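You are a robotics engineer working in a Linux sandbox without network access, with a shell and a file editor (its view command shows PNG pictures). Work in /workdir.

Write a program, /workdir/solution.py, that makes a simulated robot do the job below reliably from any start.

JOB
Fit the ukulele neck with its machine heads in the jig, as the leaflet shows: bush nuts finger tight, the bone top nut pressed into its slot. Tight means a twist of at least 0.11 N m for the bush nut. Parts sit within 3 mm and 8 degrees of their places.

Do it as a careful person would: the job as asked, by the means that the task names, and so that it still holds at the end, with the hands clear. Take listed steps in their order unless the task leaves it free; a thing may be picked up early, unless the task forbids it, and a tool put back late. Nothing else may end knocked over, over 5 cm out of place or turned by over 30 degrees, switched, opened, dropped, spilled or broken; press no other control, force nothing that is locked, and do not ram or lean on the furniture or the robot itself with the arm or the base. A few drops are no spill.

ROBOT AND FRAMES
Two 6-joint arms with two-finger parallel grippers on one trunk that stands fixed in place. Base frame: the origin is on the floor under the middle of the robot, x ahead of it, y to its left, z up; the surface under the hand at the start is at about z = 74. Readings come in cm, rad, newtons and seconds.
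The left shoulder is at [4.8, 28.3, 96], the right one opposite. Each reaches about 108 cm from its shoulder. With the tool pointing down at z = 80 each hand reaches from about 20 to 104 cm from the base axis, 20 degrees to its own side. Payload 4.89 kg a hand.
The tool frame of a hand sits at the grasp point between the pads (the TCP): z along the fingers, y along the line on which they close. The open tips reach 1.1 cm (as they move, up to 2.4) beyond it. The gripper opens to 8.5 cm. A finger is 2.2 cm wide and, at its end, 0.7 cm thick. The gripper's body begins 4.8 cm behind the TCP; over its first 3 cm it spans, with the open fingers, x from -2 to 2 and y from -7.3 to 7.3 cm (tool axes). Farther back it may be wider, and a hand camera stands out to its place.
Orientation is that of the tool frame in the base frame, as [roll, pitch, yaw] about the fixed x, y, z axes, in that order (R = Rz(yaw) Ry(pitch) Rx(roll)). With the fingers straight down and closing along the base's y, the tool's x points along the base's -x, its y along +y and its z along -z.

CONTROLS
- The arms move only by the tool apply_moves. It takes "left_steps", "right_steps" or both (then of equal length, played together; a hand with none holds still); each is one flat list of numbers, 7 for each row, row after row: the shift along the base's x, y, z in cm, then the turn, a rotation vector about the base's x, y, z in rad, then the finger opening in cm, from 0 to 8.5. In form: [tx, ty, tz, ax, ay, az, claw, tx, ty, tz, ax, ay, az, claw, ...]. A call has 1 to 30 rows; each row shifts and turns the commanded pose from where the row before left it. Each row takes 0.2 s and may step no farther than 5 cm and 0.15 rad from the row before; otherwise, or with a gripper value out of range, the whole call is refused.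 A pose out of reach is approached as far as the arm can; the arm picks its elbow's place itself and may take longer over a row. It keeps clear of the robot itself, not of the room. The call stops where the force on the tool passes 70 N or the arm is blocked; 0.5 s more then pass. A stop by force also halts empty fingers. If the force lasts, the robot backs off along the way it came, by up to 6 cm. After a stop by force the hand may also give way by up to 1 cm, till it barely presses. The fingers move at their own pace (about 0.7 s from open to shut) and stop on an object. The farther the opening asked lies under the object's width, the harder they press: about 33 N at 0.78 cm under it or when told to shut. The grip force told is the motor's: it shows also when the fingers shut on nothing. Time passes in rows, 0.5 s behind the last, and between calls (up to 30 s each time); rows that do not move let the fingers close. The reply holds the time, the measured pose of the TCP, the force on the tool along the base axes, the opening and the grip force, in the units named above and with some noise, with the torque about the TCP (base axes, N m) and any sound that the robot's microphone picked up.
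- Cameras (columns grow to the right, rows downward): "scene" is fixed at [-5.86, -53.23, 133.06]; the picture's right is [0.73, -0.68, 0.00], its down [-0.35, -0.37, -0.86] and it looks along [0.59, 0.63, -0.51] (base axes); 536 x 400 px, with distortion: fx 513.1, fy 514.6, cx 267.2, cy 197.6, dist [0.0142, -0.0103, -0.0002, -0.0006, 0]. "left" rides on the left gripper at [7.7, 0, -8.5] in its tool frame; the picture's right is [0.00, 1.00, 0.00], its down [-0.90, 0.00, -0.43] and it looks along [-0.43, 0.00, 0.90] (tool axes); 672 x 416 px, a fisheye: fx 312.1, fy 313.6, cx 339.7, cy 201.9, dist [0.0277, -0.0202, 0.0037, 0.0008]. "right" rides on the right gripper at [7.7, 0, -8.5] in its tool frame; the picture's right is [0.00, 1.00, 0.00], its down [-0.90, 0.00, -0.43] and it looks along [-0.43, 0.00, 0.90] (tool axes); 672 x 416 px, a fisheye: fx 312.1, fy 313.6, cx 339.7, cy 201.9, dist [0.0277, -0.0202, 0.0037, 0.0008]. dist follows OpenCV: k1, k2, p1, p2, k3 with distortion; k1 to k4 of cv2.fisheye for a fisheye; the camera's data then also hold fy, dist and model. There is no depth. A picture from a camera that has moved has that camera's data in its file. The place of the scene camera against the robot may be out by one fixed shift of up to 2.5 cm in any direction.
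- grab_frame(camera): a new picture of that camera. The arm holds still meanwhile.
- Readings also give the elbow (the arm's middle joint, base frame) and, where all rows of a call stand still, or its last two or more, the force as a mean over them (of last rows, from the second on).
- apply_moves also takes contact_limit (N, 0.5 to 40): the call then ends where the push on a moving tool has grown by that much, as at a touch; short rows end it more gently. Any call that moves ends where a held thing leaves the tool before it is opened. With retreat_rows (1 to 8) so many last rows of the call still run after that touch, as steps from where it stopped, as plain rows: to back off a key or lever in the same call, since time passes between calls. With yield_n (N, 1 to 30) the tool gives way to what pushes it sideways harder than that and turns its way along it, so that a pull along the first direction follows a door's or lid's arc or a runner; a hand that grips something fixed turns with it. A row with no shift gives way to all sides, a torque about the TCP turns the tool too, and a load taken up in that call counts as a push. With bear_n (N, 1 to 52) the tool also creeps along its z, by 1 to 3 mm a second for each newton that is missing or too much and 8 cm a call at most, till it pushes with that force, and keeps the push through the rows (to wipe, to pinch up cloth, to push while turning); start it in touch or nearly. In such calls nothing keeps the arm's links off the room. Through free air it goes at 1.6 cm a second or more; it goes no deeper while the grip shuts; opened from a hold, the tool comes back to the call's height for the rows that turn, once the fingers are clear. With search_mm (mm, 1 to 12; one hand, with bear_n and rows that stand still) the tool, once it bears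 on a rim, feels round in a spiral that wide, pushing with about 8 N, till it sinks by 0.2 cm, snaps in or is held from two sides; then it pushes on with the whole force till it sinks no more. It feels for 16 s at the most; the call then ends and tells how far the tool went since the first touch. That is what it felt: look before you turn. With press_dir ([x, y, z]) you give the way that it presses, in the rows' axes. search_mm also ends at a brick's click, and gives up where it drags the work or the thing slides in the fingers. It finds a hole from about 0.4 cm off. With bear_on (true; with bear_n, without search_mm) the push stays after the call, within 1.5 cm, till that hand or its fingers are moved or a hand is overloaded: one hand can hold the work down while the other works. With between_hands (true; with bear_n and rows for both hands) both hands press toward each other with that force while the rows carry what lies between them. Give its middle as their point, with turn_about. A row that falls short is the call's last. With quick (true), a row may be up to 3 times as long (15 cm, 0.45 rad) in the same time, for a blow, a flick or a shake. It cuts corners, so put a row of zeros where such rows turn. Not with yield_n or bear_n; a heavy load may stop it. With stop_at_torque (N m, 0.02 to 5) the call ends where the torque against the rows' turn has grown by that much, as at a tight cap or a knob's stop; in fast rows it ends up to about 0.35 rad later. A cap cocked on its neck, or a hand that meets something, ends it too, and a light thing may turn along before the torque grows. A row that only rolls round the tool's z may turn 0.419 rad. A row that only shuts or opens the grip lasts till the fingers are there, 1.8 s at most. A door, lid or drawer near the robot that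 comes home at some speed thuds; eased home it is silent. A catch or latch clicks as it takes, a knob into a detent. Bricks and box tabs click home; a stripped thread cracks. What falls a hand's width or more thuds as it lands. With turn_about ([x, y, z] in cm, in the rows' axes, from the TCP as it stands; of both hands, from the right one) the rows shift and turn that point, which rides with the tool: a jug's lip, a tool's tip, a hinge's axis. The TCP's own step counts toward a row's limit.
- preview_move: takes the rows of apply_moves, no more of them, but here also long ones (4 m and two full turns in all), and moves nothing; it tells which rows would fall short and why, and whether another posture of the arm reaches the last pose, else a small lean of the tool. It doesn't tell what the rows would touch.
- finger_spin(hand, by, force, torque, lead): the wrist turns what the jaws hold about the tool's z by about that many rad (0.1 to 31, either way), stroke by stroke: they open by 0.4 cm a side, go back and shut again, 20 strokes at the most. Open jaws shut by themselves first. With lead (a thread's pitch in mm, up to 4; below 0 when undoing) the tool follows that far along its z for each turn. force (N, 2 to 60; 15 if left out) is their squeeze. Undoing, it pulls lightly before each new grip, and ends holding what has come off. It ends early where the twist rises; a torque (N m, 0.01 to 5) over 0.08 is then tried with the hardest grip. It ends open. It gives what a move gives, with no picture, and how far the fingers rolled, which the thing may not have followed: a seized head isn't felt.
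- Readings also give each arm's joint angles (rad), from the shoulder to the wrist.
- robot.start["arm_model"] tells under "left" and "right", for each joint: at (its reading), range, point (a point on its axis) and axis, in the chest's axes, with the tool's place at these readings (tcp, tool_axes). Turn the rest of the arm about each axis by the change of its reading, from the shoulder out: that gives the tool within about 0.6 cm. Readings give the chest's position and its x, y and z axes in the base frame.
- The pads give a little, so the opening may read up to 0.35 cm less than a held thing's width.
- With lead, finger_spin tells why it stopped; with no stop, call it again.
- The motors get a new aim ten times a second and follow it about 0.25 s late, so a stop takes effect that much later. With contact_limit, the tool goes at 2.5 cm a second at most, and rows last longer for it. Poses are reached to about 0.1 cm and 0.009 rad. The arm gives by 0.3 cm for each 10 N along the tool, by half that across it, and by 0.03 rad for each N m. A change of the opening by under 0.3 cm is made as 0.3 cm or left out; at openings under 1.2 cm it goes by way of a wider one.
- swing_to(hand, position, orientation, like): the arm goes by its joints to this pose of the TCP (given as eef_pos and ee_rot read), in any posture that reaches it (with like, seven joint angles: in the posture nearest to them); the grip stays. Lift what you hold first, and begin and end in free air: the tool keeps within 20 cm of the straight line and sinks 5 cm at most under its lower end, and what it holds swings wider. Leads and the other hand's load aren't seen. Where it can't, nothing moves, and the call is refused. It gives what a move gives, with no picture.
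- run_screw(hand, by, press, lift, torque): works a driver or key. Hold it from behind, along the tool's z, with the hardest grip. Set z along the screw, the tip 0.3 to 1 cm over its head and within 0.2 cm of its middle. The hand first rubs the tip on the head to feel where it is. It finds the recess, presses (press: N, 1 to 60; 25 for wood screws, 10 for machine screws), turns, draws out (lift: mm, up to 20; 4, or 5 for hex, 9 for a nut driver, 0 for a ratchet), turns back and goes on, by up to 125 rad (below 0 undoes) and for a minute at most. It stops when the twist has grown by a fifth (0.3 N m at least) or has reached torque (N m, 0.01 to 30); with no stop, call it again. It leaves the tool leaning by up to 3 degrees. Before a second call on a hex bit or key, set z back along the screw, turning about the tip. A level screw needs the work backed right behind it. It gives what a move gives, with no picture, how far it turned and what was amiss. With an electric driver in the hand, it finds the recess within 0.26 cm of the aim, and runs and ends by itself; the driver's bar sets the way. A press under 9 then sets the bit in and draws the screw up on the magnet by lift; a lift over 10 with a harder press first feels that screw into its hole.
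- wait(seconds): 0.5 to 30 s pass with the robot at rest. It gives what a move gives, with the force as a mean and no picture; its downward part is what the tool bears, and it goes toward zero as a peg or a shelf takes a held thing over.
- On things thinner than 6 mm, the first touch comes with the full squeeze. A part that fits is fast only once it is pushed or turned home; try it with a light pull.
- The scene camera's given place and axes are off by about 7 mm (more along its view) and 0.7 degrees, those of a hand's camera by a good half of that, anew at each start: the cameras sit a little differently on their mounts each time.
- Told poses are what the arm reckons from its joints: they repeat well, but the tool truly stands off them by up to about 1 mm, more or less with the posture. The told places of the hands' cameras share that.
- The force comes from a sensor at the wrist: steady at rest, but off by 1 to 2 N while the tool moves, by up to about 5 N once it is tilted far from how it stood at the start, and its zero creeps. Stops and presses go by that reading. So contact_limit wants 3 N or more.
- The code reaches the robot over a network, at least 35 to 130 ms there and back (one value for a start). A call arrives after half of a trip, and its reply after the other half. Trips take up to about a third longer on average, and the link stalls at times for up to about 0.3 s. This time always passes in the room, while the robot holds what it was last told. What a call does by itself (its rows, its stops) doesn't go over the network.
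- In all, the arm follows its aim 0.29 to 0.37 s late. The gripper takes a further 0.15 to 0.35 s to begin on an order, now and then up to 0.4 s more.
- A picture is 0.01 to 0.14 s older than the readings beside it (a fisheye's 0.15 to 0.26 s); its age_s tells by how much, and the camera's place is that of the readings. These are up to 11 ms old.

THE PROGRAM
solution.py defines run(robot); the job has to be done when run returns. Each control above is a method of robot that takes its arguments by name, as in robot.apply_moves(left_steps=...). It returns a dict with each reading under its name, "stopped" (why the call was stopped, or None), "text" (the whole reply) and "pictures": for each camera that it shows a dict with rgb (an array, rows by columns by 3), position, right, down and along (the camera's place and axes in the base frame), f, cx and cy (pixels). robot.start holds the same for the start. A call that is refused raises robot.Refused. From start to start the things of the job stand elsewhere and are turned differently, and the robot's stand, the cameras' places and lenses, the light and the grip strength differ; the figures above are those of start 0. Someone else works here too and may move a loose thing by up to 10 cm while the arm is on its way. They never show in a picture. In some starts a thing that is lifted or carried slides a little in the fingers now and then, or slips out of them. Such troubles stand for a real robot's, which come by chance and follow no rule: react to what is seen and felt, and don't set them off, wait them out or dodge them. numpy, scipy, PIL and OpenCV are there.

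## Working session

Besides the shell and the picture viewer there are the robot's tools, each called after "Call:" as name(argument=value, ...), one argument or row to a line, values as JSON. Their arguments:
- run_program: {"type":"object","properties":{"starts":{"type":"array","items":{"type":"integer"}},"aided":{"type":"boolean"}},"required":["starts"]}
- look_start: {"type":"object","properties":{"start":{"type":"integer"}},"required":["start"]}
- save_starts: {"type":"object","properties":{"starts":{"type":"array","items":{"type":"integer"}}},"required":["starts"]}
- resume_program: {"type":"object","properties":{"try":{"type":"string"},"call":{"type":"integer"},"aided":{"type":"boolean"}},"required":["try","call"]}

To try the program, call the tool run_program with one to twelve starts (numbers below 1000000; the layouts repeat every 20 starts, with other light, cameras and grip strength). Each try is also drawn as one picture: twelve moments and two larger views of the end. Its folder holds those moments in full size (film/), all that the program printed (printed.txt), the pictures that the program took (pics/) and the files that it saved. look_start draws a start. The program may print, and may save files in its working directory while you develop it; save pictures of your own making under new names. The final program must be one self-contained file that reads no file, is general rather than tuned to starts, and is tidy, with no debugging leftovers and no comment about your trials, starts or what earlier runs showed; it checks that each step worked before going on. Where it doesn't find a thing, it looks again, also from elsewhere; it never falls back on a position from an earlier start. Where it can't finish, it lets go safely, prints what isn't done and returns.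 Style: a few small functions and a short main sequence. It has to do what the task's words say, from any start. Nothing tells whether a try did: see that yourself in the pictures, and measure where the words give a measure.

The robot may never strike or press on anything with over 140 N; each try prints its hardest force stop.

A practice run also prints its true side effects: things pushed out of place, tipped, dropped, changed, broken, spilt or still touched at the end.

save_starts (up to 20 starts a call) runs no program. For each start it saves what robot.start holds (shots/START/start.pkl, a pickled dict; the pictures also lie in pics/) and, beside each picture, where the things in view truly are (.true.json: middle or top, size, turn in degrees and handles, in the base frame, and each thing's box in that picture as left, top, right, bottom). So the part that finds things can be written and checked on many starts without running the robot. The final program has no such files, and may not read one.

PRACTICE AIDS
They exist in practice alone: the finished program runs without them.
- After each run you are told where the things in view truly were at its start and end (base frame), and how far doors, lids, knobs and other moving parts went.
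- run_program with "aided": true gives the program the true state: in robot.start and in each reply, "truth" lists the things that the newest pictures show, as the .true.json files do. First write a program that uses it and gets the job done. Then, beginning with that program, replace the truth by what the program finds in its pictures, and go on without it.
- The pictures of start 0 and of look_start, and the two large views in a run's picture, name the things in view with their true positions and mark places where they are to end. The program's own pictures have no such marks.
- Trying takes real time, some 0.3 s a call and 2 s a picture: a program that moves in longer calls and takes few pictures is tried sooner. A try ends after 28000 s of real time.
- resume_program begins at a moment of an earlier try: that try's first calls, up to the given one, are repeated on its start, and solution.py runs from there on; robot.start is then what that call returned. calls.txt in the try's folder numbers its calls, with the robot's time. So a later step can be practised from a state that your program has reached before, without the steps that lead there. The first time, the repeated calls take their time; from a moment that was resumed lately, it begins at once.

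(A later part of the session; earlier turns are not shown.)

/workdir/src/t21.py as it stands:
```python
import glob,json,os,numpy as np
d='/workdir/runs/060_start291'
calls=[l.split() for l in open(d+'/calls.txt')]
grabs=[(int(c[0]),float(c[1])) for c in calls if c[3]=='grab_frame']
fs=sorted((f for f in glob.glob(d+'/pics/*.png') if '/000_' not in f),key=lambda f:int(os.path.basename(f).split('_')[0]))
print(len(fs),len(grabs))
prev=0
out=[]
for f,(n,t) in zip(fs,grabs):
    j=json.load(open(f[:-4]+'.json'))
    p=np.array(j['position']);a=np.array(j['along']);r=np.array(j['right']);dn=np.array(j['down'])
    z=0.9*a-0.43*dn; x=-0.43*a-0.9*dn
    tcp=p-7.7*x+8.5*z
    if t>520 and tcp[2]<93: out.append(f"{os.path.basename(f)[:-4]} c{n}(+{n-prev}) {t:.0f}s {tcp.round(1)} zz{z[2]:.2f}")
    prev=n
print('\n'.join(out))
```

```bash
cd /workdir && python3 - <<'E'
import cv2,numpy as np,glob
d='runs/060_start291/pics/'
import os
fs=sorted((f for f in glob.glob(d+'*_left.png')),key=lambda f:int(os.path.basename(f).split('_')[0]))
ids=[484,577,690,731,1262]
ims=[cv2.imread(d+f'{i:03d}_left.png') for i in ids]+[cv2.imread(fs[-1])]
for im,i in zip(ims,ids+[os.path.basename(fs[-1])]): cv2.putText(im,str(i),(60,20),0,.7,(0,255,255),2)
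cv2.imwrite('v/f291.png',np.vstack([np.hstack(ims[i:i+2]) for i in (0,2,4)]))
E
python3 src/t21.py | awk '{split($3,a,"s"); if (a[1]>1455) print}' | awk '!/\(\+2\)/ || (NR%3==0)'; python3 src/t21.py | awk '{split($3,a,"s"); if (a[1]>660 && a[1]<860) print}'; sed -n 419,437p runs/060_start291/calls.txt | tr '\n' ';'
```

```text
1180_left c1119(+3) 1456s [ 26.6 -35.3  84.1] zz-1.00
1214_left c1153(+2) 1498s [64.   2.7 85. ] zz-1.00
1221_left c1159(+2) 1527s [52.3 33.1 84. ] zz-1.00
1256_left c1194(+2) 1578s [64.   2.7 85. ] zz-1.00
1262_left c1200(+2) 1586s [64.9  0.5 84.9] zz-1.00
1311_left c1248(+2) 1658s [64.   2.6 85. ] zz-1.00
1316_left c1253(+3) 1684s [63.  29.7 85.7] zz-1.00
1318_left c1255(+2) 1687s [63.1 29.6 85.6] zz-1.00
1326_left c1262(+5) 1699s [64.   2.6 85. ] zz-1.00
1328_left c1264(+2) 1702s [64.   2.7 85. ] zz-1.00
1334_left c1270(+2) 1710s [61.3 30.3 85.3] zz-1.00
1342_left c1278(+6) 1724s [64.   2.7 85. ] zz-1.00
1344_left c1280(+2) 1727s [64.   2.7 85. ] zz-1.00
1350_left c1286(+2) 1735s [61.5 29.1 84.5] zz-1.00
1358_left c1294(+6) 1748s [64.   2.7 85.1] zz-1.00
1360_left c1296(+2) 1751s [64.   2.7 85.1] zz-1.00
1366_left c1302(+2) 1759s [61.4 29.8 84.8] zz-1.00
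1374_left c1310(+6) 1773s [64.   2.6 85.1] zz-1.00
1376_left c1312(+2) 1775s [64.1  2.7 85.1] zz-1.00
1383_left c1318(+2) 1783s [61.3 29.4 84. ] zz-1.00
1391_left c1326(+6) 1798s [64.   2.6 84.9] zz-1.00
1393_left c1328(+2) 1800s [63.9  2.7 85. ] zz-1.00
1399_left c1334(+2) 1808s [61.5 29.6 84.9] zz-1.00
1407_left c1342(+6) 1822s [63.9  2.8 85. ] zz-1.00
1409_left c1344(+2) 1825s [64.1  2.6 85. ] zz-1.00
1415_left c1350(+2) 1833s [61.6 29.9 85. ] zz-1.00
1423_left c1358(+6) 1847s [64.   2.6 85. ] zz-1.00
1425_left c1360(+2) 1850s [64.   2.7 85. ] zz-1.00
1431_left c1366(+2) 1857s [61.3 29.  84.8] zz-1.00
1439_left c1374(+6) 1872s [63.9  2.7 85. ] zz-1.00
1441_left c1376(+2) 1874s [64.   2.6 85. ] zz-1.00
1448_left c1382(+2) 1882s [61.6 29.5 84.6] zz-1.00
1456_left c1390(+6) 1896s [64.1  2.7 85. ] zz-1.00
1458_left c1392(+2) 1898s [64.   2.7 85. ] zz-1.00
1464_left c1398(+2) 1906s [61.4 29.3 84.6] zz-1.00
1472_left c1406(+6) 1920s [64.   2.6 85.1] zz-1.00
1474_left c1408(+2) 1922s [64.   2.6 85. ] zz-1.00
1480_left c1414(+2) 1930s [61.5 29.6 84.7] zz-1.00
1488_left c1422(+6) 1945s [64.   2.6 85. ] zz-1.00
1490_left c1424(+2) 1947s [64.   2.7 85. ] zz-1.00
1496_left c1430(+2) 1955s [61.2 29.4 84.1] zz-1.00
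1504_left c1438(+6) 1969s [64.   2.7 85.1] zz-1.00
1506_left c1440(+2) 1972s [64.   2.7 85. ] zz-1.00
1513_left c1446(+2) 1980s [61.5 29.5 84.8] zz-1.00
1520_left c1453(+5) 1992s [64.   2.7 85. ] zz-1.00
1522_left c1455(+2) 1995s [64.   2.7 85. ] zz-1.00
1528_left c1461(+2) 2003s [61.4 29.9 84.7] zz-1.00
465_left c419(+11) 681s [66.   2.1 84. ] zz-1.00
484_left c437(+18) 707s [64.   2.6 85. ] zz-1.00
486_left c439(+2) 709s [64.1  2.7 85. ] zz-1.00
488_left c441(+2) 712s [64.   2.6 85. ] zz-1.00
491_left c443(+2) 732s [33.4 35.3 84.1] zz-1.00
493_left c445(+2) 735s [33.4 35.4 84.2] zz-1.00
495_left c447(+2) 738s [33.4 35.4 84.1] zz-1.00
527_left c478(+2) 783s [64.   2.6 85.1] zz-1.00
529_left c480(+2) 785s [63.9  2.6 85. ] zz-1.00
531_left c482(+2) 788s [64.1  2.6 85.1] zz-1.00
533_left c484(+2) 793s [66.9 54.5 84. ] zz-1.00
535_left c486(+2) 795s [66.9 54.5 84.1] zz-1.00
537_left c488(+2) 798s [67.  54.5 84. ] zz-1.00
569_left c519(+2) 842s [64.   2.6 85. ] zz-1.00
571_left c521(+2) 845s [64.   2.6 85.1] zz-1.00
573_left c523(+2) 847s [64.   2.7 85. ] zz-1.00
575_left c525(+2) 850s [64.8  0.5 84.9] zz-1.00
577_left c527(+2) 852s [64.8  0.6 84.9] zz-1.00
579_left c529(+2) 855s [64.7  0.6 84.9] zz-1.00
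419 681.0 s grab_frame;420 682.0 s apply_moves;421 683.4 s apply_moves;422 685.5 s apply_moves;423 686.9 s apply_moves;424 688.1 s apply_moves;425 689.2 s apply_moves;426 690.4 s apply_moves;427 691.6 s apply_moves;428 692.7 s apply_moves;429 693.9 s apply_moves;430 695.1 s apply_moves;431 696.2 s apply_moves;432 699.0 s apply_moves;433 700.5 s apply_moves;434 702.5 s apply_moves;435 704.1 s apply_moves;436 706.7 s apply_moves;437 706.8 s grab_frame;
```

View /workdir/v/f291.png

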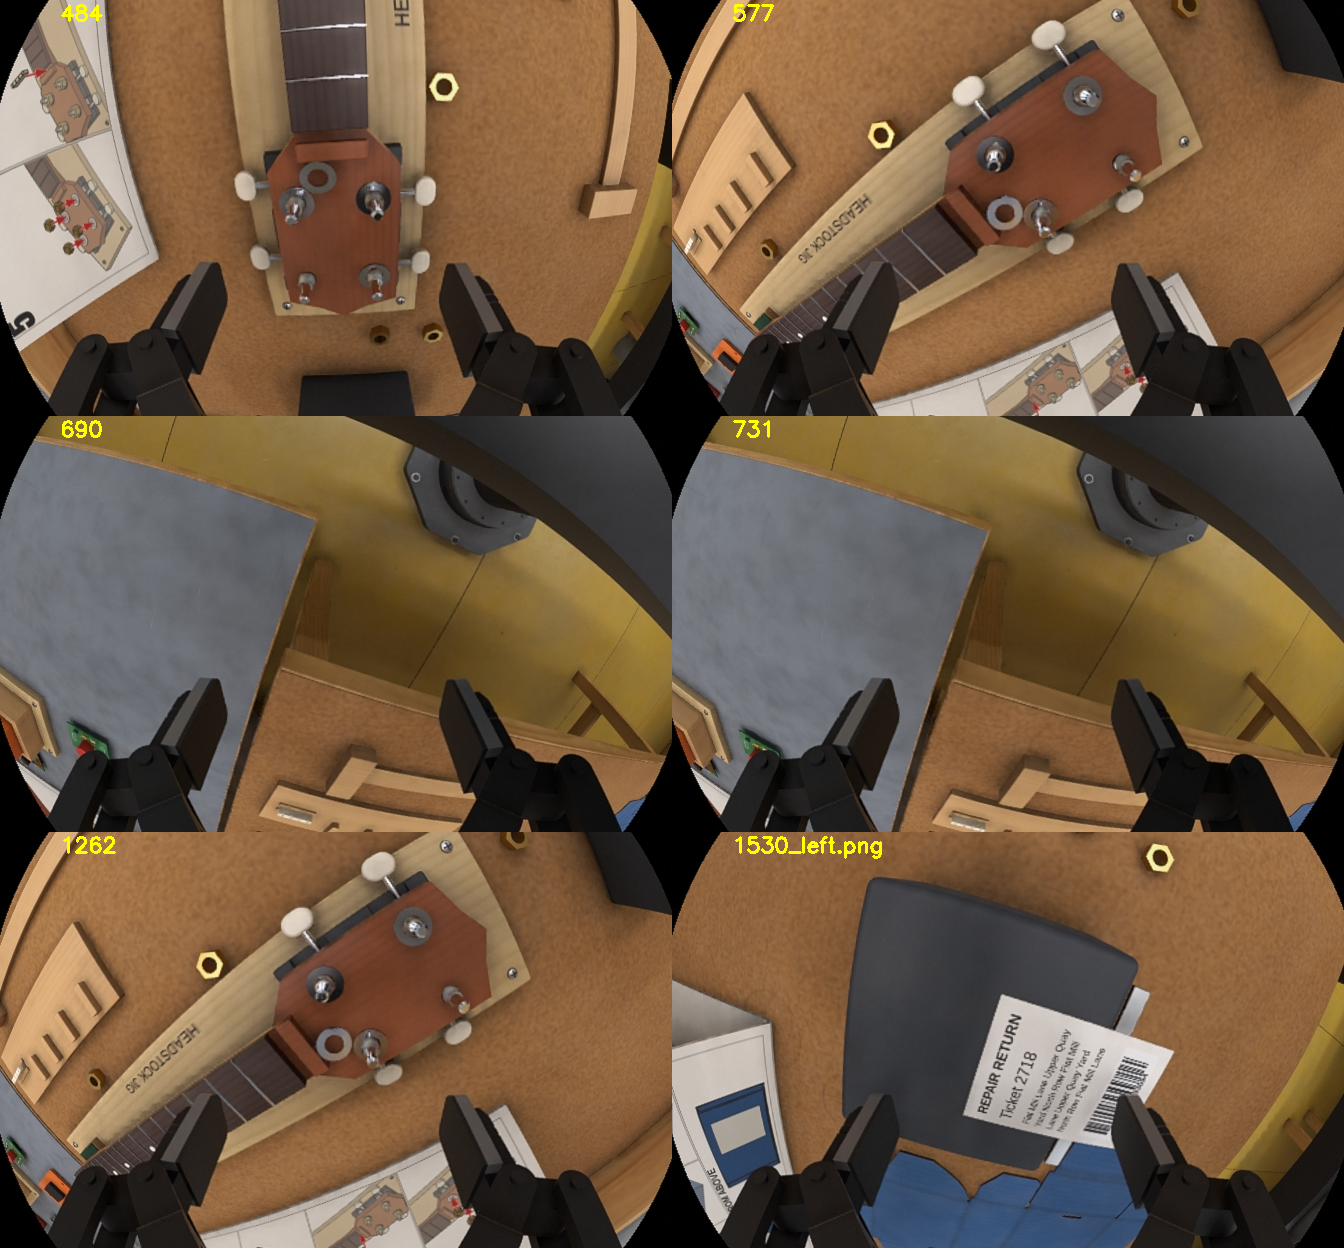

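View /workdir/runs/060_start294/film.png

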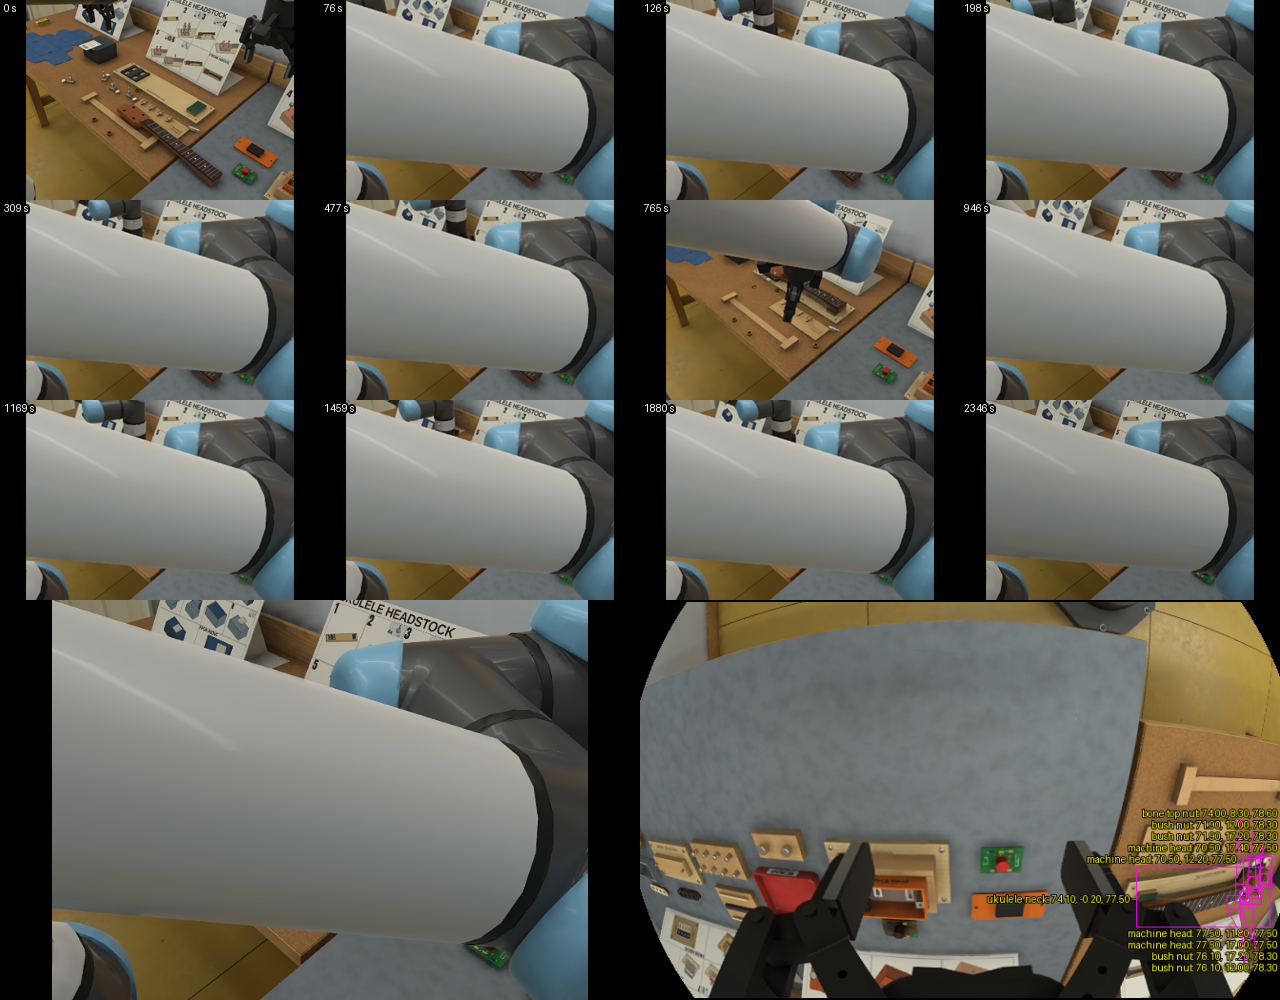

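```bash
cd /workdir && md5sum solution.py runs/060_start288/solution.py runs/060_start299/solution.py && grep -nE "open\(|pickle|truth|import |print\(" solution.py; grep -niE "#.*(start [0-9]|trial|run [0-9]|debug)" solution.py; for d in runs/060_*; do echo "${d: -3} slips: $(grep -cE 'left the tool|slipped' $d/printed.txt) done: $(grep -c '^Done' $d/printed.txt)"; done
```

```text
dad84c054b07e67f011bb5288fe6962b  solution.py
dad84c054b07e67f011bb5288fe6962b  runs/060_start288/solution.py
dad84c054b07e67f011bb5288fe6962b  runs/060_start299/solution.py
6:from dataclasses import dataclass
7:from functools import cached_property, partial
8:from itertools import chain, product
10:import cv2
11:import numpy as np
12:from scipy import ndimage
13:from scipy.spatial.transform import Rotation
1317:            print(f"Trying again: {setback}")
1334:            print("Not done:", "; ".join(name for name, *_ in STEPS[k:]))
1336:        print("Done:", name)
1338:        print("Not done: hands clear")
288 slips: 0 done: 6
289 slips: 1 done: 6
290 slips: 0 done: 6
291 slips: 3 done: 2
293 slips: 0 done: 6
294 slips: 2 done: 6
295 slips: 1 done: 6
296 slips: 0 done: 6
298 slips: 0 done: 6
299 slips: 0 done: 6
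```

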